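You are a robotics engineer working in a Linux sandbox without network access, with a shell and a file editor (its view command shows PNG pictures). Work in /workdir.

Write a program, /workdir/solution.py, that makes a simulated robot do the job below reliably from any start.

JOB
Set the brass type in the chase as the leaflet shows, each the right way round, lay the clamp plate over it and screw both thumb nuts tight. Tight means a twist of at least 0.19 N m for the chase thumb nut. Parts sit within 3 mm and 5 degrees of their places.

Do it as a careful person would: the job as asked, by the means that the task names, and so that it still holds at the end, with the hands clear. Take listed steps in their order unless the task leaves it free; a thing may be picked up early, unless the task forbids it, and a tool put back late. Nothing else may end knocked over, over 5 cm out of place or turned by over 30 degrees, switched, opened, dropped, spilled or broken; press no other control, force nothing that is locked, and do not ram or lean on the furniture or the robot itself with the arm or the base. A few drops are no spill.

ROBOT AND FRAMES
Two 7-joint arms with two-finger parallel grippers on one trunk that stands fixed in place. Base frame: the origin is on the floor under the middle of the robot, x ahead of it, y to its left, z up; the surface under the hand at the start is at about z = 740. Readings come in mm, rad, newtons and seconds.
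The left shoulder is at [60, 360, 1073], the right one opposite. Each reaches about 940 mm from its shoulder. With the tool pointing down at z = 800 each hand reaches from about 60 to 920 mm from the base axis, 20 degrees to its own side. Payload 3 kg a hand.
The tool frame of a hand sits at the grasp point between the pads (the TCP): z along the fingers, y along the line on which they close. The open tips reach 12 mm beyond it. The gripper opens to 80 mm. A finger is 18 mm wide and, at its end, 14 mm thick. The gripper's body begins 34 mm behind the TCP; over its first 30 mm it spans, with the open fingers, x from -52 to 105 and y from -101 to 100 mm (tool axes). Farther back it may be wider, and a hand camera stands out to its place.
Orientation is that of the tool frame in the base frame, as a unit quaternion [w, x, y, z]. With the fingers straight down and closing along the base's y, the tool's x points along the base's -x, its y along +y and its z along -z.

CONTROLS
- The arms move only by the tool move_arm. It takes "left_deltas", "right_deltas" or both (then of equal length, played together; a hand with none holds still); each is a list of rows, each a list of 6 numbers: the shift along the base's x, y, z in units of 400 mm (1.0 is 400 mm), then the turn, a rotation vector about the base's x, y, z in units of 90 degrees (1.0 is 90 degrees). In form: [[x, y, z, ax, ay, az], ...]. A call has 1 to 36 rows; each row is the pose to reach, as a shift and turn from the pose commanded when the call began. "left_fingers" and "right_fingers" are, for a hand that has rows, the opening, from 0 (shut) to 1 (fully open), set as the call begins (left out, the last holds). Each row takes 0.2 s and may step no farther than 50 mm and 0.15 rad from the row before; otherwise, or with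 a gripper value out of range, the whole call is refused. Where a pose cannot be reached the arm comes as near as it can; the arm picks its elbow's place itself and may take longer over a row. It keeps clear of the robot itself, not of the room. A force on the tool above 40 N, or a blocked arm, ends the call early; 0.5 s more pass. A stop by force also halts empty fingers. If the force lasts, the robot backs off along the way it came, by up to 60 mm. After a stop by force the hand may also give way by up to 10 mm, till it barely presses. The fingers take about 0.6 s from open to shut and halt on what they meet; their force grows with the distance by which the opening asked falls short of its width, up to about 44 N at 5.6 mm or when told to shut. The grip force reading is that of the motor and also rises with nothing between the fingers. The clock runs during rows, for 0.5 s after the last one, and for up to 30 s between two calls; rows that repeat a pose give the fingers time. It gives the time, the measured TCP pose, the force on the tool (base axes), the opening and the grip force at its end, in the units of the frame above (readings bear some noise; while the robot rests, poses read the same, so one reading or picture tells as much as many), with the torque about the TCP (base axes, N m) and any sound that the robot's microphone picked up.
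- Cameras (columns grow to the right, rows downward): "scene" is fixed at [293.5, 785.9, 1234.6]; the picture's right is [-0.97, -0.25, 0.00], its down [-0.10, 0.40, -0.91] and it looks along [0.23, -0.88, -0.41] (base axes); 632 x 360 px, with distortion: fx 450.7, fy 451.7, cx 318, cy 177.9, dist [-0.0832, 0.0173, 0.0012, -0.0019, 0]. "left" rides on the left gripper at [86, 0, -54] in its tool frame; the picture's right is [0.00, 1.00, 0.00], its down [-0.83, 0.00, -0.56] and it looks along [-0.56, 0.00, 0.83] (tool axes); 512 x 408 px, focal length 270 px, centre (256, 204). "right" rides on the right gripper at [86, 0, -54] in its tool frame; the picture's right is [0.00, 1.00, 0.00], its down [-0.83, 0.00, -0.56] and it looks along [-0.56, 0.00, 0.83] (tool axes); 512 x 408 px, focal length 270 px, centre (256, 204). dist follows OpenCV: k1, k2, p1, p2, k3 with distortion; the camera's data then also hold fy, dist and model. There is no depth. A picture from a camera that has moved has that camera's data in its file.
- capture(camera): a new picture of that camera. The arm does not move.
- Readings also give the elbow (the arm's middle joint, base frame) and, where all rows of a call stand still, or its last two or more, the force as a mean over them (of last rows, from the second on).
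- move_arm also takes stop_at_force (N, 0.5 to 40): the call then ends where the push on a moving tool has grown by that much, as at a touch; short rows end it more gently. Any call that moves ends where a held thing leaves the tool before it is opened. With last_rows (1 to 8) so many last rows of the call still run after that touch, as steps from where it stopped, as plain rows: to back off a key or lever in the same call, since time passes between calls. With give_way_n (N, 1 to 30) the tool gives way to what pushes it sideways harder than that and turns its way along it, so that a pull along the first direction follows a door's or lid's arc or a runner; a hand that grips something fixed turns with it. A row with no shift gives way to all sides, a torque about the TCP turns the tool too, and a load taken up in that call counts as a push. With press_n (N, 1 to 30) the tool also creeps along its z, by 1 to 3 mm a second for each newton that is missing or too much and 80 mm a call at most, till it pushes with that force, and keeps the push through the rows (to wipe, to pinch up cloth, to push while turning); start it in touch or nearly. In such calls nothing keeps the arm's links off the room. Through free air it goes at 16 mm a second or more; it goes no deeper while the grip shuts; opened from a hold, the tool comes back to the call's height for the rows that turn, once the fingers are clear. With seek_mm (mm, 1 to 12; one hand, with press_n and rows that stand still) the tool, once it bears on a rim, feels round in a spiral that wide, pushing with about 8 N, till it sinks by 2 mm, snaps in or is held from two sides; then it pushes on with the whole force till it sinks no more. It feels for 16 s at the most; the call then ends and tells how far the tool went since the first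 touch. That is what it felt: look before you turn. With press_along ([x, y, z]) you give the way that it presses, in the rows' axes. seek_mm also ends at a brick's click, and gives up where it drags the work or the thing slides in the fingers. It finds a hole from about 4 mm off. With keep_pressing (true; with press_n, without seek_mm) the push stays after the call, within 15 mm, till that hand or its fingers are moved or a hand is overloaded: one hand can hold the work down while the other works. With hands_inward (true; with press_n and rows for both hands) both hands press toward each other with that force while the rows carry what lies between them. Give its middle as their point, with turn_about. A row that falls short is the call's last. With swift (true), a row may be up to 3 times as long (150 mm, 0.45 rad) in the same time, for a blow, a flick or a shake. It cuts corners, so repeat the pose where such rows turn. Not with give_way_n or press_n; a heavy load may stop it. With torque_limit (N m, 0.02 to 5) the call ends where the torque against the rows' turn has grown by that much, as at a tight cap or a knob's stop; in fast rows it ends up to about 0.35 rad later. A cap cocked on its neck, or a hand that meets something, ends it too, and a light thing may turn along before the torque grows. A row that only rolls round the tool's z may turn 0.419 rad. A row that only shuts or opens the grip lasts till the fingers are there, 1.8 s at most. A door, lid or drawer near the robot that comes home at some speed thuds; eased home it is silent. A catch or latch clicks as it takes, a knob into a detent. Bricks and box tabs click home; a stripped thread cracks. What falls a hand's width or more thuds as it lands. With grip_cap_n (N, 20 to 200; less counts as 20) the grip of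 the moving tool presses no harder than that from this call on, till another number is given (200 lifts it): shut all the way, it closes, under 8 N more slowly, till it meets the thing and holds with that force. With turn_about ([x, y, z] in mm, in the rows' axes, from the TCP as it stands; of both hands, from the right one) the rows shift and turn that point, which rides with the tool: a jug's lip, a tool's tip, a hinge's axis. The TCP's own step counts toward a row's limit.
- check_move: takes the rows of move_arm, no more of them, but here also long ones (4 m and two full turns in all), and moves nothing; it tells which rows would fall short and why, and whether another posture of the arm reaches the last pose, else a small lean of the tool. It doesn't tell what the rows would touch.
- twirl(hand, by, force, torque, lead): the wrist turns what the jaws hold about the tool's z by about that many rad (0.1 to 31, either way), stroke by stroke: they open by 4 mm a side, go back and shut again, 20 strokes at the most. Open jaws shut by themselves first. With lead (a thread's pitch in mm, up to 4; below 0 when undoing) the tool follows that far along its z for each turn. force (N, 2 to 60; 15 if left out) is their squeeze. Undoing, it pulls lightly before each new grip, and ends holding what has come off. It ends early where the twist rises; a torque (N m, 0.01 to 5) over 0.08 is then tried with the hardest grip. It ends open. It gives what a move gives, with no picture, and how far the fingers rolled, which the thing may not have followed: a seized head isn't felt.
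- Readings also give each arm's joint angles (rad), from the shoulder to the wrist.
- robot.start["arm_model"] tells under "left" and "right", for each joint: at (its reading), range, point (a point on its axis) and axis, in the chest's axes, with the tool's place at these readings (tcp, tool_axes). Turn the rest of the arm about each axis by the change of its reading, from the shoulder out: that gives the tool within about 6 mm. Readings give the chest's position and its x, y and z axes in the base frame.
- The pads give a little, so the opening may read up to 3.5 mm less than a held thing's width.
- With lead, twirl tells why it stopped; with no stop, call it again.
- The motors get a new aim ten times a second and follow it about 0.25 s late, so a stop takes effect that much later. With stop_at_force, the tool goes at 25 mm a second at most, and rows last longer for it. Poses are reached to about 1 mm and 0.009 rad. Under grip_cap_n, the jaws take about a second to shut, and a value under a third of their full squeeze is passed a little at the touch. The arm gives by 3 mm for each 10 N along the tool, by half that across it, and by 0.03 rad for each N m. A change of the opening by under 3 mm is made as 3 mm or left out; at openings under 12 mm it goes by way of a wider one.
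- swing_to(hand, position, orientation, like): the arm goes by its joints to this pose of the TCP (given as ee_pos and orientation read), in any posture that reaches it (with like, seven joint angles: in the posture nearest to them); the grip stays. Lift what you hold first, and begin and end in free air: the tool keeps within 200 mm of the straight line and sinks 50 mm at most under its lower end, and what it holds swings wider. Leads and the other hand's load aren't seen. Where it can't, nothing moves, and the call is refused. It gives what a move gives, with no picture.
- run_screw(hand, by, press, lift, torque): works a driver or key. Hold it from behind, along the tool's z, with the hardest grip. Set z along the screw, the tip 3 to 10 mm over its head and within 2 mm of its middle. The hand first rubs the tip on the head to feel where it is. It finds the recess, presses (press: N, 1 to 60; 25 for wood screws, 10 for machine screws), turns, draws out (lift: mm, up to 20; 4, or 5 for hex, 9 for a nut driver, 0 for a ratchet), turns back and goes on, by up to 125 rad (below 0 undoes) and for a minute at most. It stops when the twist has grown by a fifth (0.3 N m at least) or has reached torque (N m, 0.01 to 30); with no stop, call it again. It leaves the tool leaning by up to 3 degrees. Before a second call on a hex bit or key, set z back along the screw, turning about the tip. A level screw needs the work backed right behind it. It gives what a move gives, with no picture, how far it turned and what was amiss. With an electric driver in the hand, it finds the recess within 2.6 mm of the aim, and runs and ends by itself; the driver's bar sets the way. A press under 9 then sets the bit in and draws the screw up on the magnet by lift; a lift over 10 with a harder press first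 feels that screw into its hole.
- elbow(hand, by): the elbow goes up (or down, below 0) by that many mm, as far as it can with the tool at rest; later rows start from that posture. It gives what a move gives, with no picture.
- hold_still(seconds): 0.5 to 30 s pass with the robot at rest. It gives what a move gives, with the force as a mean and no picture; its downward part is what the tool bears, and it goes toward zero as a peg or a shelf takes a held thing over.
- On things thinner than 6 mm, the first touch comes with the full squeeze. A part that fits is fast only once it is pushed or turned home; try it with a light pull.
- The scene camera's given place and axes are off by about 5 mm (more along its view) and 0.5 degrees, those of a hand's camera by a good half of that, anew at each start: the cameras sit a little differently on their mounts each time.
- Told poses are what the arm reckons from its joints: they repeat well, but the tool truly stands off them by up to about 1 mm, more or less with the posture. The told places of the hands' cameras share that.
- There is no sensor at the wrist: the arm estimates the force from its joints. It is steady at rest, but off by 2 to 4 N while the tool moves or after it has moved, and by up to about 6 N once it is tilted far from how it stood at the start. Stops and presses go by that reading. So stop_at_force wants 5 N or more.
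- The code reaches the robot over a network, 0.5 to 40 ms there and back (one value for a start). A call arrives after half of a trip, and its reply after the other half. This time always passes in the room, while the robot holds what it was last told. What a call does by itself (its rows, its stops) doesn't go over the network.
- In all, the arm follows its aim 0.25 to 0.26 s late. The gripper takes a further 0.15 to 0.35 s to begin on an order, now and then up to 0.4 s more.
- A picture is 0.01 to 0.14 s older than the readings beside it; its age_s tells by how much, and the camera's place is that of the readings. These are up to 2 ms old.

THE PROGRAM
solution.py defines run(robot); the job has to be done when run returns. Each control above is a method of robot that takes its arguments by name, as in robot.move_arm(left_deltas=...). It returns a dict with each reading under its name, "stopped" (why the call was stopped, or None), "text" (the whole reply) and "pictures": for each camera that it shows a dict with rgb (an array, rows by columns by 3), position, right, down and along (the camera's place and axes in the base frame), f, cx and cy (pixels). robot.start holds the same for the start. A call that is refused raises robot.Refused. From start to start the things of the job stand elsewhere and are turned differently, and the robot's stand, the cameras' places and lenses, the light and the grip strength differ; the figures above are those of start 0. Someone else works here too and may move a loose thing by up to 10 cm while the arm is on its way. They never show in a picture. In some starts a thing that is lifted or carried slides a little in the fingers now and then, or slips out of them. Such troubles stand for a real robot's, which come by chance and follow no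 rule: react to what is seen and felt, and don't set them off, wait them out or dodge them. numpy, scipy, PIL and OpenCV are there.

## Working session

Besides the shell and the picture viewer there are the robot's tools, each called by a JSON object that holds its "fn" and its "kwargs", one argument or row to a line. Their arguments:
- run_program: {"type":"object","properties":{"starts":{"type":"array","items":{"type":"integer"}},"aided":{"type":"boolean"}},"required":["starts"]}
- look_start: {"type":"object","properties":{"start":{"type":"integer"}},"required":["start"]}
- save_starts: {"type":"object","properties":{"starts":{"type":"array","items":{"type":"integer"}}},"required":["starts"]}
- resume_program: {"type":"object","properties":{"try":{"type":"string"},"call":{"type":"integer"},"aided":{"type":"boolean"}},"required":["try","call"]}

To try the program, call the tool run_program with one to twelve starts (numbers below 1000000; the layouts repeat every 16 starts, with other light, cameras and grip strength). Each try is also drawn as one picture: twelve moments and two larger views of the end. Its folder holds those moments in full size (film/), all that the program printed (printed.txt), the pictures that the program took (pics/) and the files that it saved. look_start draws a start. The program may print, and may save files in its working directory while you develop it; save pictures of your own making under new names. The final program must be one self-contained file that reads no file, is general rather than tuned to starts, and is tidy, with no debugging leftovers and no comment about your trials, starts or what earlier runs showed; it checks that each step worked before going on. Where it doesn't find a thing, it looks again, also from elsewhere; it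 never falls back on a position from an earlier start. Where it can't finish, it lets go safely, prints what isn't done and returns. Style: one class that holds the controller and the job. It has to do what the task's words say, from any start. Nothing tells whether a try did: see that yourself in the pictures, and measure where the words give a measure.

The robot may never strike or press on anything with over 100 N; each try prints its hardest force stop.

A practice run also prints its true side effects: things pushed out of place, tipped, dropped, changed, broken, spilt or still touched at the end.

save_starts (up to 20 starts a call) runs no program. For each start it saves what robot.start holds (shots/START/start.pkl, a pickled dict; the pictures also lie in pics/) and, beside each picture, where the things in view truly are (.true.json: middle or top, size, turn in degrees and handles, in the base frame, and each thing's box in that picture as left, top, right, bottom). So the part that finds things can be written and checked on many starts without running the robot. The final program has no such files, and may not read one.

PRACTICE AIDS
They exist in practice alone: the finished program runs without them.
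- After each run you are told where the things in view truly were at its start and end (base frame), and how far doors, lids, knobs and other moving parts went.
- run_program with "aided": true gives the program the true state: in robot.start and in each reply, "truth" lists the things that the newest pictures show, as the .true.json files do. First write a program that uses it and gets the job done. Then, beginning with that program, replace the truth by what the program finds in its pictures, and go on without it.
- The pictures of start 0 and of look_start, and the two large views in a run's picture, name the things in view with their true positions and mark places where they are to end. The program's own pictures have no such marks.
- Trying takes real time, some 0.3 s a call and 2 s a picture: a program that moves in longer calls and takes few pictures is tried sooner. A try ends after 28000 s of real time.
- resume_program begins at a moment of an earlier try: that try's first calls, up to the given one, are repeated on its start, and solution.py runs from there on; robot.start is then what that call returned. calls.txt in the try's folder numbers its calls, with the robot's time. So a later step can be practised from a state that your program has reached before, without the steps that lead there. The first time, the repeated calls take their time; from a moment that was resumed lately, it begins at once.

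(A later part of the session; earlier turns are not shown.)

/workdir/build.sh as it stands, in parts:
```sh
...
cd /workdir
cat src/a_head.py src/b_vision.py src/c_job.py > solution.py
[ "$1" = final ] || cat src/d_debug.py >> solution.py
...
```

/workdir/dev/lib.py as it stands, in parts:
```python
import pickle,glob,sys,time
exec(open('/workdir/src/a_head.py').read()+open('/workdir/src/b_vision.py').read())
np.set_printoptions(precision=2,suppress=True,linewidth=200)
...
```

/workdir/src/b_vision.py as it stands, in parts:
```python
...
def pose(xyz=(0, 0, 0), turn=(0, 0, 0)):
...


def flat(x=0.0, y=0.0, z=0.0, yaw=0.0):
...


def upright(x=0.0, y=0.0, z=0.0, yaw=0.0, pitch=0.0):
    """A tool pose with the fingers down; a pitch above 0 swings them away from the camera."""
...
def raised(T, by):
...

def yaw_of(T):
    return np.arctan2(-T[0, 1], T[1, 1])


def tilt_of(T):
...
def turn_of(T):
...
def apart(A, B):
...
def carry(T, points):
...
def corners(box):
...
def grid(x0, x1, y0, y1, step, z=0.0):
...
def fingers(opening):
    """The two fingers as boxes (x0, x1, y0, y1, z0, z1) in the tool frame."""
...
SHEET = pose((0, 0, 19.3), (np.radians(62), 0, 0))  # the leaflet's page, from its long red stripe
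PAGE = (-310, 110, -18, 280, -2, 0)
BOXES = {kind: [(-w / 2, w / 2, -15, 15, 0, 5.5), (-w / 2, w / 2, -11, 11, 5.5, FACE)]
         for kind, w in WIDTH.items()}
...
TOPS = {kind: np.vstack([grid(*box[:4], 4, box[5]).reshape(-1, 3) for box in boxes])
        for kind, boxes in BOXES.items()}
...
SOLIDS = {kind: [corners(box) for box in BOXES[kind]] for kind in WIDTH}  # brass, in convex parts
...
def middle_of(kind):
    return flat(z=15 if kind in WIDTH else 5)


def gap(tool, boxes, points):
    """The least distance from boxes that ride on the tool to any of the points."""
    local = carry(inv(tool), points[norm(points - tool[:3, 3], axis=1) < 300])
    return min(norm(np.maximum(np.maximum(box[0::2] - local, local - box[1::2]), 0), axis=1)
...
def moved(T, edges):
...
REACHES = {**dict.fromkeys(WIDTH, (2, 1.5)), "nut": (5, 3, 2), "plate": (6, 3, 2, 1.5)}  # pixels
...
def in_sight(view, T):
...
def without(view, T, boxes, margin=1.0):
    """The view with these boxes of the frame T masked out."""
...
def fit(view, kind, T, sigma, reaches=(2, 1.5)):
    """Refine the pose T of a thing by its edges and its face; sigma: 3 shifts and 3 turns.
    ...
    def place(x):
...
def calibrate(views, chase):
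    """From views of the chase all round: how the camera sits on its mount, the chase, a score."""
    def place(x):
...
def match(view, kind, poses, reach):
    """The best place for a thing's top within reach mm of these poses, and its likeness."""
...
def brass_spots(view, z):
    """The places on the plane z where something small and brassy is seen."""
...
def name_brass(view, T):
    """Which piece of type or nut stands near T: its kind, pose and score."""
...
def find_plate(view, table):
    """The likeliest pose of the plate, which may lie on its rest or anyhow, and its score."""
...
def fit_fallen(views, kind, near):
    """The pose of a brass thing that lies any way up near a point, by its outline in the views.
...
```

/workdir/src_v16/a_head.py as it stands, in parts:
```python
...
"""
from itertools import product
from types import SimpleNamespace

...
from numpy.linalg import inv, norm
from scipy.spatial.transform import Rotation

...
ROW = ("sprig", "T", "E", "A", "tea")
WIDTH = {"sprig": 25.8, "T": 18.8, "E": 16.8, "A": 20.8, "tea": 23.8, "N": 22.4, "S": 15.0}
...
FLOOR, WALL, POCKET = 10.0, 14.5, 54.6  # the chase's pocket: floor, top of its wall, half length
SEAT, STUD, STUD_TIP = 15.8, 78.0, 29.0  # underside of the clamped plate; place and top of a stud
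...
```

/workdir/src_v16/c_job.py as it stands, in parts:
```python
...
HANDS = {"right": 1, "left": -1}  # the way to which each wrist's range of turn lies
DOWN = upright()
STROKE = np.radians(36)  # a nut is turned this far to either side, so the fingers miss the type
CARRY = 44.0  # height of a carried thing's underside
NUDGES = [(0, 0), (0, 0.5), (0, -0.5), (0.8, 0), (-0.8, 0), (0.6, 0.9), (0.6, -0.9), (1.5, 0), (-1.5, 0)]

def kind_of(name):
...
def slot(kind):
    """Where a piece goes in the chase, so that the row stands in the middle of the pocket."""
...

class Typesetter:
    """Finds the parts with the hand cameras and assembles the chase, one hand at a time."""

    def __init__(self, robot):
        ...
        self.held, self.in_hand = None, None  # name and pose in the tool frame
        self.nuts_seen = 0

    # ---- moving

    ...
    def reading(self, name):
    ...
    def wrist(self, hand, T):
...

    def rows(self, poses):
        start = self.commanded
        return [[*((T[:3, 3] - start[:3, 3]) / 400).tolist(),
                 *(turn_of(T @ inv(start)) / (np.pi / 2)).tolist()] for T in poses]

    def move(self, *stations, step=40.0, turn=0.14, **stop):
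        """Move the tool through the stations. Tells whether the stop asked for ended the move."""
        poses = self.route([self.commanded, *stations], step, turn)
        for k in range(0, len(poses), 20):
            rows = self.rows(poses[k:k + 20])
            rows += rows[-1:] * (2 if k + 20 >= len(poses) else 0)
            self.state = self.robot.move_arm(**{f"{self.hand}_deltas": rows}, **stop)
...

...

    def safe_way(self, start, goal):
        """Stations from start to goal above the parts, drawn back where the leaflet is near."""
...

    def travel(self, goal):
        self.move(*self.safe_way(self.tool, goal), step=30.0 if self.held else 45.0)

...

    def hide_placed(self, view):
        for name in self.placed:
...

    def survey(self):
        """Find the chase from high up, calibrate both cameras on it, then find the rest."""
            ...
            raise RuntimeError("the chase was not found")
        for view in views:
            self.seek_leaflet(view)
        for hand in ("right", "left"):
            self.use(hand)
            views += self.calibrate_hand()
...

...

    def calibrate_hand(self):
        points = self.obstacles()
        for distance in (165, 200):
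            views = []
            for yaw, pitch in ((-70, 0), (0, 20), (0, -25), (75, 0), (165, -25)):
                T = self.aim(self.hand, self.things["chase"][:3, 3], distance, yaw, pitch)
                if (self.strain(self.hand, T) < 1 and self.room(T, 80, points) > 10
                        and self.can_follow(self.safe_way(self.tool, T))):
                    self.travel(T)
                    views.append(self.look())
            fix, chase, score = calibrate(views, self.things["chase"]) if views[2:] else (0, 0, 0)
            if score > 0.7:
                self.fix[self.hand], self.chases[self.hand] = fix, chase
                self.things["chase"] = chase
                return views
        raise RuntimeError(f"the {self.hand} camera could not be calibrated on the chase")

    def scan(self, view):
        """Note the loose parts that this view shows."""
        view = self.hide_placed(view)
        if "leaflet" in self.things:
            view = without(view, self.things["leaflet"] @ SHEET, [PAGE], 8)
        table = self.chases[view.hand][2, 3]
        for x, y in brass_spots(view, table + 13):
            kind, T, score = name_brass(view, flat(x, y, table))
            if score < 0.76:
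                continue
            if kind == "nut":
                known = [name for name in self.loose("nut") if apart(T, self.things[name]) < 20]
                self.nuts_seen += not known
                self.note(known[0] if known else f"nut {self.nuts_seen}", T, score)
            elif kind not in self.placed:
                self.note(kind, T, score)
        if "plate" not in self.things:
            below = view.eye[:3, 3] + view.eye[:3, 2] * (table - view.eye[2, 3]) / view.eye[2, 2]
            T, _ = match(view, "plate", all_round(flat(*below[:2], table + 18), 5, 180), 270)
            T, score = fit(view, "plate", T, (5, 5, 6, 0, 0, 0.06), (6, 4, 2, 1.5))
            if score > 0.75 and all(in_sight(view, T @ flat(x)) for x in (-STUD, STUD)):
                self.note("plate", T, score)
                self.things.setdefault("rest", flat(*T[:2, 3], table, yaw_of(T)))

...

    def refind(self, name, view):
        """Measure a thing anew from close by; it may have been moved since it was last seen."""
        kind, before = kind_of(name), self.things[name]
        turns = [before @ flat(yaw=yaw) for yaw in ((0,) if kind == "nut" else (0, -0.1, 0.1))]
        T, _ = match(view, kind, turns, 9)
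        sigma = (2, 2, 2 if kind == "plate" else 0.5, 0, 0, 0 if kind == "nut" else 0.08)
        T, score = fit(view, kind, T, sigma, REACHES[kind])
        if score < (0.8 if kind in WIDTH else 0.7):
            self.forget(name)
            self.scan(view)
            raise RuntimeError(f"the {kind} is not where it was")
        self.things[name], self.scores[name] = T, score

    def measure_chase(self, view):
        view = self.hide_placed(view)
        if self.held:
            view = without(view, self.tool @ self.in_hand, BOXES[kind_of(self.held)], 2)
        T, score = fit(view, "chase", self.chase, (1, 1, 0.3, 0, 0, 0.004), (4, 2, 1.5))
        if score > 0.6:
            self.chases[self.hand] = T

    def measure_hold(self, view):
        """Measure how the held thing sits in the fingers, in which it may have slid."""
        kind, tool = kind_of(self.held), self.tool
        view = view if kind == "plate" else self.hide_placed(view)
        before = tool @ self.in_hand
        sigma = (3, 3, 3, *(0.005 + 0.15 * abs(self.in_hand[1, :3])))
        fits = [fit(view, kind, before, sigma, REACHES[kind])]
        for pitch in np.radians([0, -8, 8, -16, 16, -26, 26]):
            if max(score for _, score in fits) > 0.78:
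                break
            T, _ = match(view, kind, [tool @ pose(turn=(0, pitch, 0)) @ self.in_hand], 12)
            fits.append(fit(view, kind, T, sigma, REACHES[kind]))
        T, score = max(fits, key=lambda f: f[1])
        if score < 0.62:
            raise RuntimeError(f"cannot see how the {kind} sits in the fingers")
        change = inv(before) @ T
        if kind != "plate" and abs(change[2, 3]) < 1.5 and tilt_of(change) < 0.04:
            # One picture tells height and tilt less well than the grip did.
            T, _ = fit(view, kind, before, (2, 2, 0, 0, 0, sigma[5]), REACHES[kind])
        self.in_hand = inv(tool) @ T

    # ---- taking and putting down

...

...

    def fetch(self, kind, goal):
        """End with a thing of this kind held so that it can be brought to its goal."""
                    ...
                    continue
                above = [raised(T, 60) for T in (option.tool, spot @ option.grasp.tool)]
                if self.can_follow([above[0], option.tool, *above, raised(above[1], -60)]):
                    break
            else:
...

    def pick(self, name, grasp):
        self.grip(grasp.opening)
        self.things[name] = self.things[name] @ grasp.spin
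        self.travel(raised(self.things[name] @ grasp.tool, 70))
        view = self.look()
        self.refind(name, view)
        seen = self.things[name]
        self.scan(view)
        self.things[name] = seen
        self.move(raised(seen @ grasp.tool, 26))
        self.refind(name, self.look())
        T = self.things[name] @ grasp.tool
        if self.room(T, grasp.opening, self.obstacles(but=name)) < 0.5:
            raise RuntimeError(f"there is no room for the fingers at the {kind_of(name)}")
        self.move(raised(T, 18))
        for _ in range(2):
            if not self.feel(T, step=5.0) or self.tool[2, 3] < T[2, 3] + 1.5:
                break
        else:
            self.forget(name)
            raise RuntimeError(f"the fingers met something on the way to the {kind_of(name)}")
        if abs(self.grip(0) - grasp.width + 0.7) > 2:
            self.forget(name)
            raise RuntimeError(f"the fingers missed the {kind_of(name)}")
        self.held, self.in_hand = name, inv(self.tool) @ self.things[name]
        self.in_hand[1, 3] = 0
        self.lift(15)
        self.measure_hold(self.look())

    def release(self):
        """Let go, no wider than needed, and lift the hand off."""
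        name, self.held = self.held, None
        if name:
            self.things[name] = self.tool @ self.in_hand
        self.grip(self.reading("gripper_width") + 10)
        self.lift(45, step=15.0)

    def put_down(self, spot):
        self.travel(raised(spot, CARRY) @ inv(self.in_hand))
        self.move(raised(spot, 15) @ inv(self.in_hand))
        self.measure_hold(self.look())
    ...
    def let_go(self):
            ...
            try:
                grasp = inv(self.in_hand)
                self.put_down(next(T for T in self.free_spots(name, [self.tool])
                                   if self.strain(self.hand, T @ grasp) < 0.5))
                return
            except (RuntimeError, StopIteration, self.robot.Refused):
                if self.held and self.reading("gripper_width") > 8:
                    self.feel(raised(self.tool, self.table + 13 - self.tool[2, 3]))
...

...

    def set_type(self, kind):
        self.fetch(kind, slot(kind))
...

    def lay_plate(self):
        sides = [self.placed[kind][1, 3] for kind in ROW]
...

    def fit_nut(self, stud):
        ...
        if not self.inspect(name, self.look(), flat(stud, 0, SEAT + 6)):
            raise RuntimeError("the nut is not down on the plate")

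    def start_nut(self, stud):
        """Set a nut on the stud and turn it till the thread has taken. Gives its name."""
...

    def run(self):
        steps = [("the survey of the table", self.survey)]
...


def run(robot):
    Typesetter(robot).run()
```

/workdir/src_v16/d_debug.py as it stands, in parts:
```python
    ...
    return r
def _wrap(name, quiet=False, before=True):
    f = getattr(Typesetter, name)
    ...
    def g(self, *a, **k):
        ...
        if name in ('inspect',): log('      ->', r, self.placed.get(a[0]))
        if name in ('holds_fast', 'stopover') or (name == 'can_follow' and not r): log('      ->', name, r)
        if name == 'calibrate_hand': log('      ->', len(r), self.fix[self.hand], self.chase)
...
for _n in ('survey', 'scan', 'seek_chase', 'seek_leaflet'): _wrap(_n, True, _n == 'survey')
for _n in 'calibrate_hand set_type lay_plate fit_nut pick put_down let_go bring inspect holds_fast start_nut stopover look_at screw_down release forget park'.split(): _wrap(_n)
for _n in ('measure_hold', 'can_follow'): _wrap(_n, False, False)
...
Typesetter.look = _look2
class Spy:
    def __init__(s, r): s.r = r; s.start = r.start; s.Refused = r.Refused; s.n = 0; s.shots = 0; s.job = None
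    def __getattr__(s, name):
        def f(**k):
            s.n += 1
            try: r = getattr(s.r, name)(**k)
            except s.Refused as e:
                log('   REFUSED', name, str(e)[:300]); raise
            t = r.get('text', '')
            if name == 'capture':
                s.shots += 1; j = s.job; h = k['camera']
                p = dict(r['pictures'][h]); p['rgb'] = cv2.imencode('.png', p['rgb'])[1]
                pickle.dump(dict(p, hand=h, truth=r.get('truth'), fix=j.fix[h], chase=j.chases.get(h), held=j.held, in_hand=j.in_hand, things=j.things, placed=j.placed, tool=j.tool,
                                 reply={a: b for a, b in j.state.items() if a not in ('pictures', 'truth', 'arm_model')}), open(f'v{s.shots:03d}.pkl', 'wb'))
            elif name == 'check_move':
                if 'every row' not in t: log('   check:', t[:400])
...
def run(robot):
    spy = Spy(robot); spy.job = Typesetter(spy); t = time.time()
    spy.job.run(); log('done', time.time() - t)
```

```bash
cd /workdir && python3 - <<'E'
p='src/c_job.py'; s=open(p).read()
def rep(a,b,n=1):
    global s
    assert s.count(a)==n,(s.count(a),a)
    s=s.replace(a,b)
def between(a,b,new):
    global s
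    i=s.index(a); j=s.index(b,i); s=s[:i]+new+s[j:]

rep('''CARRY = 44.0  # height of a carried thing's underside
''','''CARRY = 42.0  # height of a carried thing's underside
TIP_RANGE = np.radians([-45, 25])  # how far the hand can be pitched with its fingers at the table
''')
rep('''class Typesetter:
''','''def rescues(kind, T):
    """The ways to hold a piece of brass that lies anyhow at T, and how well each then rights it."""
    yaws = np.radians(np.arange(0, 360, 30 if kind == "nut" else 90))
    for yaw, pitch in product(yaws, np.radians(np.arange(-180, 180, 4))):
        across = kind != "nut" and abs(np.sin(yaw)) > 0.5
        square = upright(z=7 if kind == "nut" else 12 if across else 14.5, yaw=yaw, pitch=pitch)
        lean = tilt_of(T @ square @ DOWN)
        if lean > 0.95:
            continue
        width = 26 if kind == "nut" else WIDTH[kind] if across else 22
        left = np.degrees(abs(pitch - np.clip(pitch, *TIP_RANGE)))
        for depth, roll, slack in product((5, 2, 0, -2), (0, -10, 10, -20, 20), (14, 8)):
            skew = pose(turn=(np.radians(roll), 0, 0))
            yield SimpleNamespace(
                cost=max(left, 18) + 6 * lean + 0.7 * abs(roll) - 2 * depth - slack / 2, pitch=pitch,
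                width=width, opening=width + slack + abs(roll) / 3, tool=square @ flat(z=depth - 12),
                at=T @ square @ skew @ flat(z=depth - 12))


class Typesetter:
''')
rep('''        self.nuts_seen = 0
''','''        self.nuts_seen = 0
        self.tight = set()  # the studs whose nuts are tight
''')
between('''    def rows(self, poses):''','''    def move(''','''    def rows(self, poses):
        start, rows, last = self.commanded, [], np.zeros(3)
        for T in poses:
            turn = turn_of(T @ inv(start))
            if norm(last) > 1.5 and turn @ last < 0:  # past half a turn
                turn *= 1 - 2 * np.pi / norm(turn)
            rows.append(np.r_[(T[:3, 3] - start[:3, 3]) / 400, turn / (np.pi / 2)].tolist())
            last = turn
        return rows

''')
between('''    def safe_way(self''','''    def travel(''','''    def aloft(self, T):
        """The tool pose T, raised till the hand and what it holds pass over the parts."""
        low = lowest(T @ self.in_hand, kind_of(self.held)) if self.held else T[2, 3] - 30
        return raised(T, max(0, self.table + CARRY - low))

    def safe_way(self, start, goal):
        """Stations from start to goal: clear of the leaflet and, with brass, round other parts."""
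        a, b = self.aloft(start), self.aloft(goal)
        points, opening = self.obstacles(), self.reading("gripper_width")
        ways = [[a, b]] + [[a, flat(-back) @ a, flat(-back) @ b, b] for back in (60, 120, 180)]
        if self.held and self.held != "plate":
            detours = [flat(r * np.cos(angle), r * np.sin(angle)) @ T for T, r, angle
                       in product((a, b), (70, 140), np.arange(12) * np.pi / 6)]
            ways += [[a, T, b] for T in detours if self.strain(self.hand, T) < 0.5]
            tree = KDTree(points[:, :2])

            def risk(P, Q):
                under = tree.query(np.linspace(P[:2, 3], Q[:2, 3], 40))[0] < 24
                return 10 + apart(P, Q) * (1 + 4 * under.mean())

            ways.sort(key=lambda way: sum(map(risk, way, way[1:])))
        wanted = min(12, *(self.room(T, opening, points) - 1 for T in (a, b)))
        clear = (way for way in ways
                 if all(self.room(T, opening, points) >= wanted for T in self.route(way)))
        return next(clear, ways[0]) + [goal]

''')
between('''    def hide_placed(self''','''    def survey(''','''    def circle(self, point, distance):
        """Views of a point from all round, as far as the hand at work gets there."""
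        points = self.obstacles()
        for yaw, pitch in ((0, -25), (-70, 0), (0, 20), (75, 0), (165, -25)):
            T = self.aim(self.hand, point, distance, yaw, pitch)
            if (self.strain(self.hand, T) < 1 and self.room(T, 80, points) > 10
                    and self.can_follow(self.safe_way(self.tool, T))):
                self.travel(T)
                yield self.look()

    def hide(self, view, names, margin=1.0):
        """The view with these things masked out."""
        for name in set(names) & set(self.things):
            if name == "leaflet":
                view = without(view, self.things[name] @ SHEET, [PAGE], 8)
            else:
                view = without(view, self.things[name], BOXES[kind_of(name)], margin)
        return view

''')
between('''    def calibrate_hand(self''','''    def refind(''','''    def calibrate_hand(self):
        for distance in (165, 200):
            views = list(self.circle(self.things["chase"][:3, 3], distance))
            fix, chase, score = calibrate(views, self.things["chase"]) if views[2:] else (0, 0, 0)
            if score > 0.7:
                self.fix[self.hand], self.chases[self.hand] = fix, chase
                self.things["chase"] = chase
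                return views
        raise RuntimeError(f"the {self.hand} camera could not be calibrated on the chase")

    def scan(self, view, enough=0.85):
        """Note the loose parts that this view shows."""
        view, table = self.hide(view, ["leaflet", *self.placed]), self.chases[view.hand][2, 3]
        raised_parts = np.vstack([carry(T, TOPS[name])[:, :2] for name, T in self.things.items()
                                  if name in ("chase", "rest", "plate")])
        for x, y in brass_spots(view, table + 13):
            kind, T, score = name_brass(view, flat(x, y, table))
            # What fell may stand on something, and one picture doesn't tell its height.
            if score < enough or kind in self.lost and norm(raised_parts - T[:2, 3], axis=1).min() < 20:
                continue
            if kind == "nut":
                known = [name for name in self.loose("nut") if apart(T, self.things[name]) < 20]
                self.nuts_seen += not known
                self.note(known[0] if known else f"nut {self.nuts_seen}", T, score)
            elif kind not in self.placed:
                self.note(kind, T, score)
        if self.scores.get("plate", 0) < 0.93 and "plate" not in self.placed:
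            T, score = find_plate(view, table)
            if score > 0.8 and all(in_sight(view, T @ flat(x)) for x in (-STUD, STUD)):
                self.note("plate", T, score)
                if "plate" not in self.lost:
                    self.things["rest"] = flat(*self.things["plate"][:2, 3], table,
                                               yaw_of(self.things["plate"]))

    def loose(self, kind):
        return [name for name in self.things if kind_of(name) == kind and name not in self.placed]

    def missing(self, kind):
        return sum(kind_of(name) == kind for name in self.things) < (2 if kind == "nut" else 1)

    def find(self, kind):
        """The names of the loose things of a kind; what is missing is sought and stood up."""
        for _ in range(8):
            if not self.missing(kind):
                return self.loose(kind)
            self.search(kind)
        raise LookupError(f"the {kind} cannot be stood up")

    def search(self, kind):
        """Look over the table, from where a thing was last, till it is seen or has been moved."""
        last = self.lost.get(kind, self.chase)[:3, 3] * (1, 1, 0)
        spots = sorted(grid(380, 800, -330, 450, 140).reshape(-1, 3), key=lambda p: norm(p - last))
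        tried = []
        for spot, distance in [(last, 240), (last, 170)] + [(spot, 240) for spot in spots]:
            view = self.look_at(spot + (0, 0, self.table), distance)
            if not view:
                continue
            self.scan(view)
            strays = brass_spots(self.hide_known(view), self.table + 13) if kind in SOLIDS else []
            for stray in sorted(strays, key=lambda p: norm(p - last[:2])):
                if (self.missing(kind) and norm(stray - spot[:2]) < 130
                        and sum(norm(stray - other) < 20 for other in tried) < 2):
                    tried.append(stray)
                    if self.study(kind, np.r_[stray, self.table + 13]):
                        return
            if kind == "plate" and spot is last:
                for view in self.circle(last + (0, 0, self.table), distance) if self.missing(kind) else []:
                    self.scan(view)
            if not self.missing(kind):
                return
        raise LookupError(f"the {kind} was not found")

    def hide_known(self, view):
        return self.hide(view, ["leaflet", *(name for name in self.things if kind_of(name) in SOLIDS)], 3)

    def study(self, kind, point):
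        """Look at stray brass from all round, and right it if it is this kind of thing, fallen."""
        views = []
        for view in self.circle(point, 160):
            self.scan(view)
            views.append(view)
            if not self.missing(kind):
                return True
        if len(views) < 2:
            return False
        T, score = fit_fallen([self.hide_known(view) for view in views], kind, point)
        if score > 0.85:
            self.stand_up(kind, T)
        return score > 0.85

''')
between('''    def refind(self''','''    # ---- taking and putting down''','''    def refind(self, name, view):
        """Measure a thing anew from close by; it may have been moved since it was last seen."""
        kind, before = kind_of(name), self.things[name]
        turns = [before @ flat(yaw=yaw) for yaw in ((0,) if kind == "nut" else (0, -0.1, 0.1))]
        T, _ = match(view, kind, turns, 9)
        sigma = ((2, 2, 2, 0.02, 0.02, 0.08) if kind == "plate"
                 else (2, 2, 0.5, 0, 0, 0.08 * (kind != "nut")))
        T, score = fit(view, kind, T, sigma, REACHES[kind])
        if score < (0.8 if kind in WIDTH else 0.7):
            self.forget(name)
            self.scan(view)
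            raise RuntimeError(f"the {kind} is not where it was")
        self.things[name], self.scores[name] = T, score

    def measure_chase(self, view):
        view = self.hide(view, self.placed)
        if self.held:
            view = without(view, self.tool @ self.in_hand, BOXES[kind_of(self.held)], 2)
        T, score = fit(view, "chase", self.chase, (1, 1, 0.3, 0, 0, 0.004), (4, 2, 1.5))
        if score > 0.6:
            self.chases[self.hand] = T

    def measure_hold(self, view):
        """Measure how the held thing sits in the fingers, in which it may have slid."""
        kind, tool = kind_of(self.held), self.tool
        view = view if kind == "plate" else self.hide(view, set(self.placed) - {"plate"})
        before, jaw = tool @ self.in_hand, abs(self.in_hand[1, :3]).round()
        sigma = (3, 3, 3, *((0.03 if kind == "plate" else 0.005) + 0.15 * jaw))
        fits = [fit(view, kind, before, sigma, REACHES[kind])]
        for pitch in np.radians([0, -8, 8, -16, 16, -26, 26]):
            if max(score for _, score in fits) > 0.78:
                break
            T, _ = match(view, kind, [tool @ pose(turn=(0, pitch, 0)) @ self.in_hand], 12)
            fits.append(fit(view, kind, T, sigma, REACHES[kind]))
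        T, score = max(fits, key=lambda f: f[1])
        if score < 0.62:
            raise RuntimeError(f"cannot see how the {kind} sits in the fingers")
        change = inv(before @ middle_of(kind)) @ T @ middle_of(kind)
        if (kind != "plate" and norm(change[:2, 3]) < 2
                and tilt_of(change) < (0.09 if kind == "nut" else 0.035)):
            # One picture tells depth and tilt less well than the grip did: take it as a plain slide.
            T, _ = fit(view, kind, before @ flat(z=change[2, 3]), (*2 * jaw[:2], 2, 0, 0, sigma[5]),
                       REACHES[kind])
        self.in_hand = inv(tool) @ T

''')
between('''    def pick(self''','''    def release(''','''    def pick(self, name, grasp):
        self.grip(grasp.opening)
        self.things[name] = self.things[name] @ grasp.spin
        self.travel(raised(self.things[name] @ grasp.tool, 70))
        view = self.look()
        self.refind(name, view)
        seen = self.things[name]
        self.scan(view)
        self.things[name] = seen
        self.move(backed(seen @ grasp.tool, 26))
        self.refind(name, self.look())
        T = self.things[name] @ grasp.tool
        if self.room(T, grasp.opening, self.obstacles(but=name)) < 0.5:
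            raise RuntimeError(f"there is no room for the fingers at the {kind_of(name)}")
        self.take(name, T, grasp.width)
        self.lift(15)
        self.measure_hold(self.look())

    def take(self, name, T, width):
        """Bring the open fingers down to T and close them on a thing of this width."""
        self.move(backed(T, 18))
        for _ in range(2):
            if not self.feel(T, step=5.0) or self.tool[2, 3] < T[2, 3] + 1.5:
                break
        else:
            self.forget(name)
            raise RuntimeError(f"the fingers met something on the way to the {kind_of(name)}")
        if abs(self.grip(0) - width + 0.7) > 2:
            self.forget(name)
            raise RuntimeError(f"the fingers missed the {kind_of(name)}")
        self.held, self.in_hand = name, inv(self.tool) @ self.things[name]
        self.in_hand[1, 3] = 0

    def stand_up(self, kind, T):
        """Take brass that has fallen and put it on the bare table, turned as upright as it gets."""
        points, own = self.obstacles(), carry(T, TOPS[kind])
        choices = [(grasp.cost + 8 * strain + 4 * (hand != self.hand), hand, grasp)
                   for grasp in rescues(kind, T) for hand in HANDS
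                   for strain in [self.strain(hand, grasp.at)] if strain < 1]
        self.things[kind], refusals = T, 0
        try:
            for _, hand, grasp in sorted(choices, key=lambda choice: choice[0]):
                if (self.room(grasp.at, grasp.opening, points) < 1.5
                        or gap(T @ grasp.tool, fingers(grasp.width + 2), own) < 0.4):
                    continue
                self.use(hand)
                spot = self.berth(kind, grasp)
                if spot is not None and self.can_follow(self.round_trip(grasp.at, spot @ grasp.tool)):
                    break
                refusals += 1
                if refusals > 30:
                    raise LookupError(f"no hand can stand the {kind} up")
            else:
                raise LookupError(f"no hand can take the {kind} as it lies")
            self.grip(grasp.opening)
            self.travel(backed(grasp.at, 30))
            self.take(kind, grasp.at, grasp.width)
            self.in_hand = inv(grasp.tool)
            self.lift(15)
            self.travel(raised(spot, 12) @ grasp.tool)
            self.feel(raised(spot, -5) @ grasp.tool)
            self.release()
        finally:
            if kind in self.things and not self.held:
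                self.forget(kind)

    def berth(self, kind, grasp):
        """The pose in which to put down a thing so held, at a spot with room to tip it further."""
        points = self.obstacles(but=kind)
        for pitch in np.linspace(np.clip(grasp.pitch, -0.95, 0.55), 0, 25):
            T = upright(pitch=pitch) @ inv(grasp.tool)
            T = flat(*-(T @ middle_of(kind))[:2, 3], -lowest(T, kind)) @ T
            if self.room(raised(T, self.table - 1) @ grasp.tool, grasp.opening, points[:0]):
                break
        for spot in self.free_spots(kind, (grasp.at, self.chase)):
            tools = [spot @ T @ grasp.tool, *(spot @ upright(z=22, pitch=p) for p in TIP_RANGE)]
            if all(self.strain(self.hand, tool) < 0.3 and self.room(tool, 50, points) > 8
                   for tool in tools):
                return spot @ T
        return None

''')
rep('''                above = [raised(T, 60) for T in (option.tool, spot @ option.grasp.tool)]
                if self.can_follow([above[0], option.tool, *above, raised(above[1], -60)]):
''','''                if self.can_follow(self.round_trip(option.tool, spot @ option.grasp.tool)):
''')
rep('''    def fetch(self, kind, goal):''','''    @staticmethod
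    def round_trip(take, put):
        return [raised(take, 60), take, raised(take, 60), raised(put, 60), put]

    def fetch(self, kind, goal):''')
rep('''        self.lift(45, step=15.0)

    def put_down''','''        self.move(backed(self.commanded, 45), step=15.0)

    def put_down''')
rep('''            try:
                grasp = inv(self.in_hand)
                self.put_down(next(T for T in self.free_spots(name, [self.tool])
                                   if self.strain(self.hand, T @ grasp) < 0.5))
                return
''','''            try:
                grasp, points = inv(self.in_hand), self.obstacles()
                self.put_down(next(T for T in islice(self.free_spots(name, [self.tool]), 200)
                                   if self.strain(self.hand, T @ grasp) < 0.5
                                   and self.room(T @ grasp, 60, points) > 5))
                return
''')
between('''    def set_type(self''','''    def lay_plate(''','''    def review(self):
        """Check the row after a mishap, and give up on the pieces that are out of place."""
        doubtful = [kind for kind in ROW if kind in self.placed and "plate" not in self.placed]
        for view in self.circle((self.chase @ flat(z=30))[:3, 3], 160) if doubtful else []:
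            doubtful = [kind for kind in doubtful if not self.inspect(kind, view, slot(kind))]
            if not doubtful:
                break
        for kind in doubtful:
            self.things[kind] = self.chase @ slot(kind)
            self.forget(kind)

    def set_type(self, kind):
        self.fetch(kind, slot(kind))
        for T in self.attempts(slot(kind), FLOOR + 5.5, sidestep=2.5 * (kind != ROW[0])):
            if T[2, 3] < FLOOR + 2.2:
                break
        self.release()
        if not self.inspect(kind, self.look(), slot(kind)):
            raise RuntimeError(f"the {kind} does not seem to sit in its place")

''')
rep('''            raise RuntimeError("the nut is not down on the plate")
''','''            raise RuntimeError("the nut is not down on the plate")
        self.tight.add(stud)
''')
between('''    def run(self):''','''def run(robot)''','''    def steps_left(self):
        steps = [("the survey of the table", len(self.chases) == 2, self.survey)]
        steps += [(f"type {kind}", kind in self.placed, partial(self.set_type, kind)) for kind in ROW]
        steps += [("the clamp plate", "plate" in self.placed, self.lay_plate)]
        steps += [(f"the {side} nut", stud in self.tight, partial(self.fit_nut, stud))
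                  for side, stud in (("right", STUD), ("left", -STUD))]
        return [(title, step) for title, done, step in steps if not done]

    def work(self):
        """Take the steps in their order; after a mishap, first put things right."""
        for troubles in range(25):
            try:
                if troubles:
                    self.let_go()
                    for kind in list(self.lost):
                        self.find(kind)
                    self.review()
                while self.steps_left():
                    self.steps_left()[0][1]()
                return
            except (RuntimeError, self.robot.Refused) as trouble:
                print(f"At {self.steps_left()[0][0]}: {trouble}")

    def run(self):
        try:
            self.work()
        except LookupError as trouble:
            print(trouble)
        try:
            if self.steps_left():
                self.let_go()
            self.park()
        except (RuntimeError, self.robot.Refused) as trouble:
            print(trouble)
        left = ", ".join(title for title, _ in self.steps_left())
        print(f"Not done: {left}" if left else "The type is set, the plate is on, both nuts are tight.")


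''')
open(p,'w').write(s)

p='src/a_head.py'; s=open(p).read()
rep('from itertools import product\n','from functools import partial\nfrom itertools import islice, product\n')
rep('from scipy.spatial.transform','from scipy.spatial import KDTree\nfrom scipy.spatial.transform')
open(p,'w').write(s)

p='src/b_vision.py'; s=open(p).read()
rep('''def yaw_of(T):''','''def backed(T, by):
    """A tool pose moved upward as steeply as it can be without moving toward either finger."""
    up = (0, 0, 1) - T[:3, 1] * T[2, 1]
    return pose(by * up / norm(up)) @ T


def yaw_of(T):''')
rep('''    return flat(z=15 if kind in WIDTH else 5)
''','''    return flat(z=15 if kind in WIDTH else 5)


def lowest(T, kind):
    return carry(T, np.vstack(SOLIDS.get(kind, [corners(BOXES[kind][0])])))[:, 2].min()
''')
open(p,'w').write(s)
E
grep -n "hide_placed" src/*.py; sed -i 's/            self.scan(view)\n\n    def note//' src/c_job.py; grep -n "self.scan(view)" src/c_job.py
```

```text
318:            self.scan(view)
402:            self.scan(view)
412:                    self.scan(view)
424:            self.scan(view)
445:            self.scan(view)
562:        self.scan(view)
```

```bash
cd /workdir && python3 - <<'E'
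p='src/c_job.py'; s=open(p).read()
def rep(a,b,n=1):
    global s
    assert s.count(a)==n,(s.count(a),a)
    s=s.replace(a,b)
def between(a,b,new):
    global s
    i=s.index(a); j=s.index(b,i); s=s[:i]+new+s[j:]
rep('''        for view in views:
            self.scan(view)

    def note''','''        for view in views:
            self.scan(view, enough=0.76)

    def note''')
between('''    def search(self''','''    def hide_known''','''    def sweep(self, last):
        """Views of the table: of one place, from all round it, and then ever farther from it."""
        spots = grid(380, 800, -330, 450, 180, last[2]).reshape(-1, 3)
        yield self.look_at(last, 240)
        yield from self.circle(last, 200)
        for spot in sorted(spots, key=lambda spot: norm(spot - last)):
            yield self.look_at(spot, 240)

    def search(self, kind):
        """Look for a missing thing from where it was last, till it is seen or has been stood up."""
        last, tried = np.r_[self.lost.get(kind, self.chase)[:2, 3], self.table + 13], []
        for view in filter(None, self.sweep(last)):
            self.scan(view)
            if not self.missing(kind):
                return
            strays = brass_spots(self.hide_known(view), last[2]) if kind in SOLIDS else []
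            for stray in sorted((np.r_[p, last[2]] for p in strays), key=lambda p: norm(p - last)):
                if (norm(stray - view.eye[:3, 3]) < 300
                        and sum(norm(stray - other) < 20 for other in tried) < 2):
                    tried.append(stray)
                    if self.study(kind, stray):
                        return
        raise LookupError(f"the {kind} was not found")

''')
open(p,'w').write(s)

p='src/d_debug.py'; s=open(p).read()
rep("screw_down release forget park'","screw_down release forget park search study stand_up berth take review'")
rep("('holds_fast', 'stopover')","('holds_fast', 'stopover', 'berth', 'study')")
rep('''def _wrap(name''','''_ff = fit_fallen
def fit_fallen(views, kind, near):
    t = time.time(); r = _ff(views, kind, near)
    log('      fit_fallen', [v.n for v in views], kind, r[1], r[0], 'z axis', r[0][:3, 2], 'up in thing', r[0][2, :3], 'low', lowest(r[0], kind), time.time() - t)
    return r
_fp = find_plate
def find_plate(view, table):
    r = _fp(view, table); log('      find_plate', view, r[1], r[0]); return r
def _wrap(name''')
rep('''            s.n += 1
''','''            s.n += 1
            if name == 'move_arm' and s.job.held and s.travelling and TEST and 'drop' in TEST:
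                h = s.job.hand; rows = k[h + '_deltas']; kind = kind_of(s.job.held)
                if kind in TEST['drop'] and s.drops.get(kind, 0) < TEST.get('each', 1) and len(rows) > 4 and s.rng.random() < TEST.get('p', 0.7):
                    s.drops[kind] = s.drops.get(kind, 0) + 1
                    cut = int(s.rng.integers(max(1, len(rows) - 9), len(rows) - 3)); log('   INJECTED DROP', kind, cut, len(rows))
                    s.r.move_arm(**{h + '_deltas': rows[:cut]})
                    more = [list(np.subtract(r_, rows[cut - 1])) for r_ in rows[cut:cut + 4]]
                    s.r.move_arm(**{h + '_deltas': more, h + '_fingers': min(1, (s.job.reading('gripper_width') + 14) / 80)})
                    k = {h + '_deltas': [[0.0] * 6], h + '_fingers': 0.0}
''')
rep("s.job = None\n","s.job = None; s.travelling = False; s.drops = {}; s.rng = np.random.default_rng(int(r.start['left_ee_pos'][0] * 10) + (TEST or {}).get('seed', 0))\n")
rep('''class Spy:''','''_travel = Typesetter.travel
def _travel2(self, goal):
    self.robot.travelling = True
    try: _travel(self, goal)
    finally: self.robot.travelling = False
Typesetter.travel = _travel2
def tumble(job, rng):
    job.survey()
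    for kind in TEST['tumble']:
        try:
            name = job.fetch(kind, slot(kind) if kind in ROW else flat(STUD, 0, 28))
            spot = job.chase @ flat(rng.uniform(-90, 90), rng.uniform(-55, 10)) if rng.random() < TEST.get('on', 0.5) else next(job.free_spots(name, [job.tool]))
            yaw = job.wrist(job.hand, spot)[0] + rng.uniform(-1.5, 1.5)
            job.travel(upright(*spot[:2, 3], job.table + 75, yaw))
            job.move(upright(*spot[:2, 3], job.table + 70, yaw, rng.uniform(-1.1, -0.4)) @ pose(turn=(rng.uniform(-0.35, 0.35), 0, 0)))
            job.grip(45); job.grip(0); log('   TUMBLED', kind)
        except RuntimeError as e: print('tumble setup', e)
        for _ in range(5):
            try:
                job.let_go(); job.find(kind); print(kind, 'recovered'); break
            except RuntimeError as e: print(kind, e)
            except LookupError as e: print(kind, 'FAILED', e); break
class Spy:''')
rep('''    spy.job.run(); log''','''    if TEST and 'tumble' in TEST: return tumble(spy.job, spy.rng)
    spy.job.run(); log''')
open(p,'w').write(s)
E
cat > build.sh <<'E'
#!/bin/bash
cd /workdir
cat src/a_head.py src/b_vision.py src/c_job.py > solution.py
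if [ "$1" != final ]; then echo "TEST = ${1:-None}" >> solution.py; cat src/d_debug.py >> solution.py; fi
python3 -m py_compile solution.py && wc -l solution.py
E
./build.sh; python3 -m pyflakes solution.py 2>/dev/null | head
```

```text
1546 solution.py
```

{"fn": "run_program", "kwargs": {
  "starts": [0,5],
  "aided": true
}}

```text
start 0: the program ran to its end; ended at 872 s after 596 calls; force stops 0; side effects: none; picture: runs/017_start0/film.png
truly, at the start (base frame, mm): sprig die middle [535.0, -47.0, 752.0], turned 94.0 degrees; letter t type middle [629.0, 252.0, 752.0], turned -142.0 degrees; letter e type middle [452.0, -150.0, 752.0], turned -65.0 degrees; letter a type middle [556.0, 36.0, 752.0], turned -107.0 degrees; tea character type middle [731.0, 218.0, 752.0], turned 114.0 degrees; clamp plate middle [760.0, -10.0, 761.0], turned -90.0 degrees; chase thumb nut middle [746.0, -208.0, 745.0], turned 60.0 degrees; chase thumb nut middle [749.0, -289.0, 745.0], turned 138.0 degrees; letter n type middle [600.0, -230.0, 752.0], turned -94.0 degrees; letter s type middle [600.0, 130.0, 752.0], turned -76.0 degrees; type chase middle [640.0, -50.0, 754.0], turned -90.0 degrees; leaflet middle [930.0, -171.0, 873.0], turned -95.0 degrees
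truly, at the end (base frame, mm): sprig die middle [641.0, -90.0, 762.0], turned -90.0 degrees; letter t type middle [641.0, -67.0, 762.0], turned -90.0 degrees; letter e type middle [641.0, -49.0, 762.0], turned -90.0 degrees; letter a type middle [641.0, -30.0, 762.0], turned -90.0 degrees; tea character type middle [640.0, -7.0, 762.0], turned -90.0 degrees; clamp plate middle [641.0, -48.0, 759.0], turned -90.0 degrees; chase thumb nut middle [641.0, -127.0, 770.0], turned -71.0 degrees; letter n type middle [600.0, -230.0, 752.0], turned -94.0 degrees
At the left nut: the nut is not down on the plate
The type is set, the plate is on, both nuts are tight.

start 5: the program ran to its end; ended at 826 s after 559 calls; force stops 0; side effects: none; picture: runs/017_start5/film.png
truly, at the start (base frame, mm): sprig die middle [783.0, -159.0, 752.0], turned 15.0 degrees; letter t type middle [512.0, 333.0, 752.0], turned 8.0 degrees; letter e type middle [486.0, -116.0, 752.0], turned -14.0 degrees; letter a type middle [780.0, 281.0, 752.0], turned 160.0 degrees; tea character type middle [671.0, 456.0, 752.0], turned 24.0 degrees; clamp plate middle [810.0, 140.0, 761.0], turned -90.0 degrees; chase thumb nut middle [868.0, 20.0, 745.0], turned -129.0 degrees; chase thumb nut middle [638.0, -239.0, 745.0], turned -35.0 degrees; letter n type middle [650.0, -80.0, 752.0], turned -94.0 degrees; letter s type middle [650.0, 280.0, 752.0], turned -76.0 degrees; type chase middle [690.0, 100.0, 754.0], turned -90.0 degrees
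truly, at the end (base frame, mm): sprig die middle [690.0, 59.0, 762.0], turned -91.0 degrees; letter t type middle [690.0, 81.0, 762.0], turned -91.0 degrees; letter e type middle [690.0, 99.0, 762.0], turned -90.0 degrees; letter a type middle [691.0, 119.0, 762.0], turned -90.0 degrees; tea character type middle [691.0, 141.0, 762.0], turned -91.0 degrees; clamp plate middle [690.0, 99.0, 759.0], turned -91.0 degrees; chase thumb nut middle [868.0, 20.0, 745.0], turned -129.0 degrees; chase thumb nut middle [689.0, 22.0, 768.0], turned 10.0 degrees; letter s type middle [650.0, 280.0, 752.0], turned -76.0 degrees
At the left nut: no hand can take the nut
At the left nut: no hand can take the nut
At the left nut: no hand can take the nut
At the left nut: no hand can take the nut
At the left nut: no hand can take the nut
At the left nut: no hand can take the nut
At the left nut: no hand can take the nut
At the left nut: no hand can take the nut
At the left nut: no hand can take the nut
At the left nut: the right arm fell short
At the left nut: the right arm fell short
At the left nut: the right arm fell short
At the left nut: the right arm fell short
At the left nut: the right arm fell short
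At the left nut: the right arm fell short
At the left nut: the right arm fell short
At the left nut: the right arm fell short
At the left nut: the right arm fell short
At the left nut: the right arm fell short
At the left nut: the right arm fell short
At the left nut: the right arm fell short
At the left nut: the right arm fell short
At the left nut: the right arm fell short
At the left nut: the right arm fell short
At the left nut: the right arm fell short
the right arm fell short
Not done: the left nut
```

```bash
cd /workdir; grep -n "left the tool\|!!" runs/017_start0/log.txt | cut -c1-150; awk '/fit_nut/{c++} c>=2' runs/017_start0/log.txt | grep -v " turn " | cut -c1-180 | head -60; awk '/fit_nut/{c++} c>=2' runs/017_start0/log.txt | grep  " turn " | tail -42 | cut -c1-120
```

```text
458:   !! fit_nut RuntimeError('the nut is not down on the plate')
[517 c330 right] fit_nut -78.00
[517 c330 right] start_nut -78.00
[517 c331 right] pick nut 1 {cost=1.00 plain=True width=26 opening=40 tool=[0.0, -0.0, 14.5, -180.0, 0.0, 0.0] spin=[0.0, 0.0, 0.0, 0.0, 0.0, 180.0]}
      fit view69 nut 0.96 d [0.13, -0.01, 0.02, -0.0, -0.0, -0.0] at [747.94, -289.31, 740.78, 0.0, -0.0, 180.0]
      fit view70 nut 1.00 d [-0.43, -0.05, -0.21, 0.0, 0.0, 0.0] at [747.62, -289.27, 740.57, 0.0, -0.0, 180.0]
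[524 c336 right] take nut 1 [747.62, -289.27, 755.07, 0.0, 180.0, 0.0] 26
      fit view71 nut 0.88 d [1.21, 0.08, 0.8, -0.01, -1.74, -0.0] at [746.7, -289.47, 755.45, 2.74, -0.02, 179.98]
      fit view71 nut 0.93 d [-0.0, 0.12, -0.71, -0.0, 0.0, 0.0] at [747.92, -289.51, 754.74, 0.0, 0.0, -180.0]
      in_hand [-0.07, -0.03, 14.9] [0.1, -0.12, 14.9, -179.66, -0.36, 0.18] w 24.50
      fit view72 nut 0.84 d [2.05, 0.0, -0.95, 0.01, -2.26, 0.0] at [640.56, 26.84, 781.55, -1.02, -2.01, -53.56]
      fit view72 nut 0.89 d [0.0, -0.05, -1.34, -0.0, -0.0, 0.0] at [639.3, 28.46, 780.21, 0.03, 0.09, -53.56]
      in_hand [-0.07, 0.01, 17.19] [0.1, -0.09, 17.19, -179.66, -0.36, 0.18] w 24.10
      fit view72 chase 0.57 d [0.53, -0.17, -0.03, -0.0, -0.0, 0.06] at [639.74, -50.71, 740.84, 0.0, -0.0, -89.7]
[536 c344 right] bring [-78.0, 0.0, 28.0, 0.0, 0.0, 36.0] 38.00 (step 5.00)
      -> False [-78.74, 0.01, 38.34, -0.04, 0.08, 36.2] (0.80 -0.50 1.40)
      fit view73 nut 0.86 d [1.12, 0.03, 0.74, -0.01, -1.1, -0.0] at [640.12, 27.87, 779.93, -0.5, -0.92, -53.56]
      fit view73 nut 0.87 d [0.0, 0.03, -0.77, -0.0, 0.0, 0.0] at [639.45, 28.77, 779.16, 0.03, 0.09, -53.56]
      in_hand [-0.07, -0.02, 17.21] [0.1, -0.12, 17.21, -179.66, -0.36, 0.18] w 24.10
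      fit view73 chase 0.56 d [0.16, -0.12, -0.0, -0.0, -0.0, 0.03] at [639.8, -50.34, 740.87, 0.0, -0.0, -89.74]
[537 c346 right] bring [-78.0, 0.0, 28.0, 0.0, 0.0, 36.0] 34.00
      -> False [-77.85, -0.04, 33.88, -0.04, 0.08, 36.2] (1.00 -1.20 0.40)
[538 c347 right] bring [-78.0, 0.0, 28.0, 0.0, 0.0, 36.0] 31.50
      -> False [-77.95, 0.06, 31.68, -0.04, 0.08, 36.2] (0.40 -0.90 -0.60)
[540 c348 right] bring [-78.0, 0.0, 28.0, 0.0, 0.0, 36.0] 26.00 (step 2.00)
   c349 move_arm stopped in row 4 (right hand): the force on the tool changed by as much as was asked; the commanded pose now lies on the row's line, as far along as the tool got (
      -> True [-77.95, -0.14, 27.58, -0.04, 0.08, 36.2] (0.70 -1.50 0.70)
[544 c350 right] holds_fast
      -> holds_fast True
[546 c352 right] screw_down nut 1
   c372 move_arm stopped in row 5 (right hand): the torque grew by the amount asked; the commanded pose is now the measured one (stopped in row 5 (right hand): the torque grew by t
[742 c497 right] release
[745 c500 right] inspect nut 1 view74 [-78.0, 0.0, 21.8, 0.0, 0.0, 0.0]
      fit view74 chase 0.83 d [0.32, 0.1, -0.27, 0.0, 0.0, -0.04] at [640.01, -50.5, 740.6, 0.0, -0.0, -89.81]
      fit view74 nut 0.98 d [0.38, -0.71, 0.0, -0.0, 0.0, 0.0] at [639.04, 30.12, 762.4, 0.0, -0.0, -89.81]
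      -> False [-80.62, -0.71, 21.8, -0.0, 0.0, 0.0]
   !! fit_nut RuntimeError('the nut is not down on the plate')
[745 c500 right] let_go
[745 c500 right] release
[748 c502 right] review
[748 c502 right] fit_nut -78.00
[748 c502 right] screw_down nut 1
   c515 move_arm stopped in row 3 (right hand): the torque grew by the amount asked; the commanded pose is now the measured one (stopped in row 3 (right hand): the torque grew by t
[864 c591 right] release
[867 c594 right] inspect nut 1 view75 [-78.0, 0.0, 21.8, 0.0, 0.0, 0.0]
      fit view75 chase 1.00 d [-1.71, -0.54, 0.25, -0.0, 0.0, 0.01] at [639.47, -48.79, 740.85, 0.0, -0.0, -89.8]
      fit view75 nut 0.99 d [0.65, 0.17, -0.0, -0.0, 0.0, -0.0] at [640.12, 30.81, 762.65, 0.0, -0.0, -89.8]
      -> True [-79.6, 0.92, 21.8, -0.0, 0.0, -0.0]
[867 c594 right] park
   c596 elbow None () (right hand out of reach, approached as far as the arm can: row 1)
done 907.13
   c544 turn (640.10 31.70 776.70) (3.50 0.40 0.90) 0.16 24.50 44.00
   c545 turn (640.10 31.60 776.70) (3.60 0.30 1.50) 0.14 24.50 44.70
   c546 turn (640.30 31.50 776.70) (2.70 -1.80 1.10) 0.16 24.50 43.80
   c547 turn (639.80 31.40 776.70) (4.90 1.40 0.80) 0.31 24.50 43.80
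   c548 turn (640.00 31.30 776.70) (3.70 -0.90 0.90) 0.29 24.50 44.10
   c549 turn (640.10 31.20 776.70) (4.00 0.00 0.90) 0.08 24.50 44.10
   c550 turn (640.30 31.20 776.60) (3.20 -1.10 -0.10) 0.11 24.50 43.70
   c551 turn (640.40 30.90 776.60) (2.50 -2.10 0.10) 0.07 24.50 43.90
   c555 turn (640.20 30.30 777.10) (-0.60 -1.10 0.00) 0.09 24.80 44.50
   c556 turn (640.20 30.40 777.10) (-0.30 -2.00 -0.30) -0.09 24.80 43.50
   c557 turn (640.30 30.40 777.10) (1.60 -0.50 0.70) 0.14 24.80 44.40
   c558 turn (640.30 30.40 777.10) (0.40 -1.50 -1.10) 0.00 24.80 44.00
   c559 turn (640.40 30.40 777.10) (0.30 -0.40 -0.20) 0.36 24.80 43.70
   c560 turn (640.40 30.40 777.10) (0.20 -0.80 -0.40) 0.05 24.80 43.80
   c561 turn (640.50 30.50 777.10) (0.60 -1.00 0.00) 0.05 24.80 44.40
   c562 turn (640.50 30.50 777.00) (0.70 -1.30 -0.20) 0.19 24.80 43.50
   c563 turn (640.60 30.50 777.00) (0.00 -1.00 0.40) 0.08 24.80 44.20
   c564 turn (640.60 30.40 777.00) (-0.60 -0.80 1.10) 0.13 24.80 44.20
   c565 turn (640.60 30.40 777.00) (-0.10 -1.40 0.90) 0.23 24.80 44.00
   c566 turn (640.50 30.50 777.00) (-0.20 -2.30 1.20) -0.01 24.80 43.80
   c567 turn (640.50 30.50 777.00) (0.10 -0.30 -0.40) 0.22 24.80 43.80
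   c568 turn (640.60 30.50 777.00) (1.00 -2.50 1.20) -0.09 24.80 44.20
   c569 turn (640.60 30.50 777.00) (0.70 -4.60 0.60) 0.21 24.80 44.20
   c570 turn (640.70 30.50 776.90) (0.10 -3.40 0.20) 0.03 24.80 44.20
   c571 turn (640.70 30.50 776.90) (1.00 -4.10 -0.70) -0.08 24.80 44.10
   c572 turn (640.70 30.40 776.90) (0.50 -3.90 0.50) 0.03 24.80 43.90
   c576 turn (639.50 31.30 777.10) (1.70 -0.50 -0.40) 0.06 24.50 43.90
   c577 turn (639.60 31.30 777.10) (-0.20 -1.10 0.70) 0.11 24.50 44.20
   c578 turn (639.70 31.40 777.10) (0.90 -0.80 0.80) 0.17 24.50 44.30
   c579 turn (639.80 31.40 777.10) (-1.00 -0.80 -0.30) 0.11 24.50 43.90
   c580 turn (639.90 31.50 777.10) (0.50 -0.60 -0.20) 0.22 24.50 44.10
   c581 turn (640.00 31.50 777.00) (0.40 -1.60 -0.30) 0.09 24.50 43.80
   c582 turn (640.30 31.50 776.80) (0.20 0.40 0.20) 0.25 24.50 44.20
   c583 turn (640.30 31.50 776.80) (2.60 1.60 -0.40) 0.04 24.50 44.10
   c584 turn (640.40 31.50 776.80) (2.90 0.70 -0.10) 0.06 24.50 44.40
   c585 turn (640.50 31.50 776.80) (4.00 1.10 0.10) 0.16 24.50 44.40
   c586 turn (640.70 31.50 776.80) (3.90 1.10 -0.30) 0.02 24.50 43.50
   c587 turn (640.80 31.40 776.80) (4.50 0.70 0.30) 0.07 24.50 43.90
   c588 turn (640.90 31.50 777.00) (2.20 2.00 0.20) 0.03 24.50 43.90
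   c589 turn (640.90 31.50 777.00) (3.10 -0.90 0.80) 0.26 24.50 43.90
   c590 turn (641.00 31.40 776.90) (4.70 1.10 0.40) 0.19 24.50 43.90
   c591 turn (641.10 31.40 776.90) (3.60 1.90 0.40) 0.40 24.50 44.30
```

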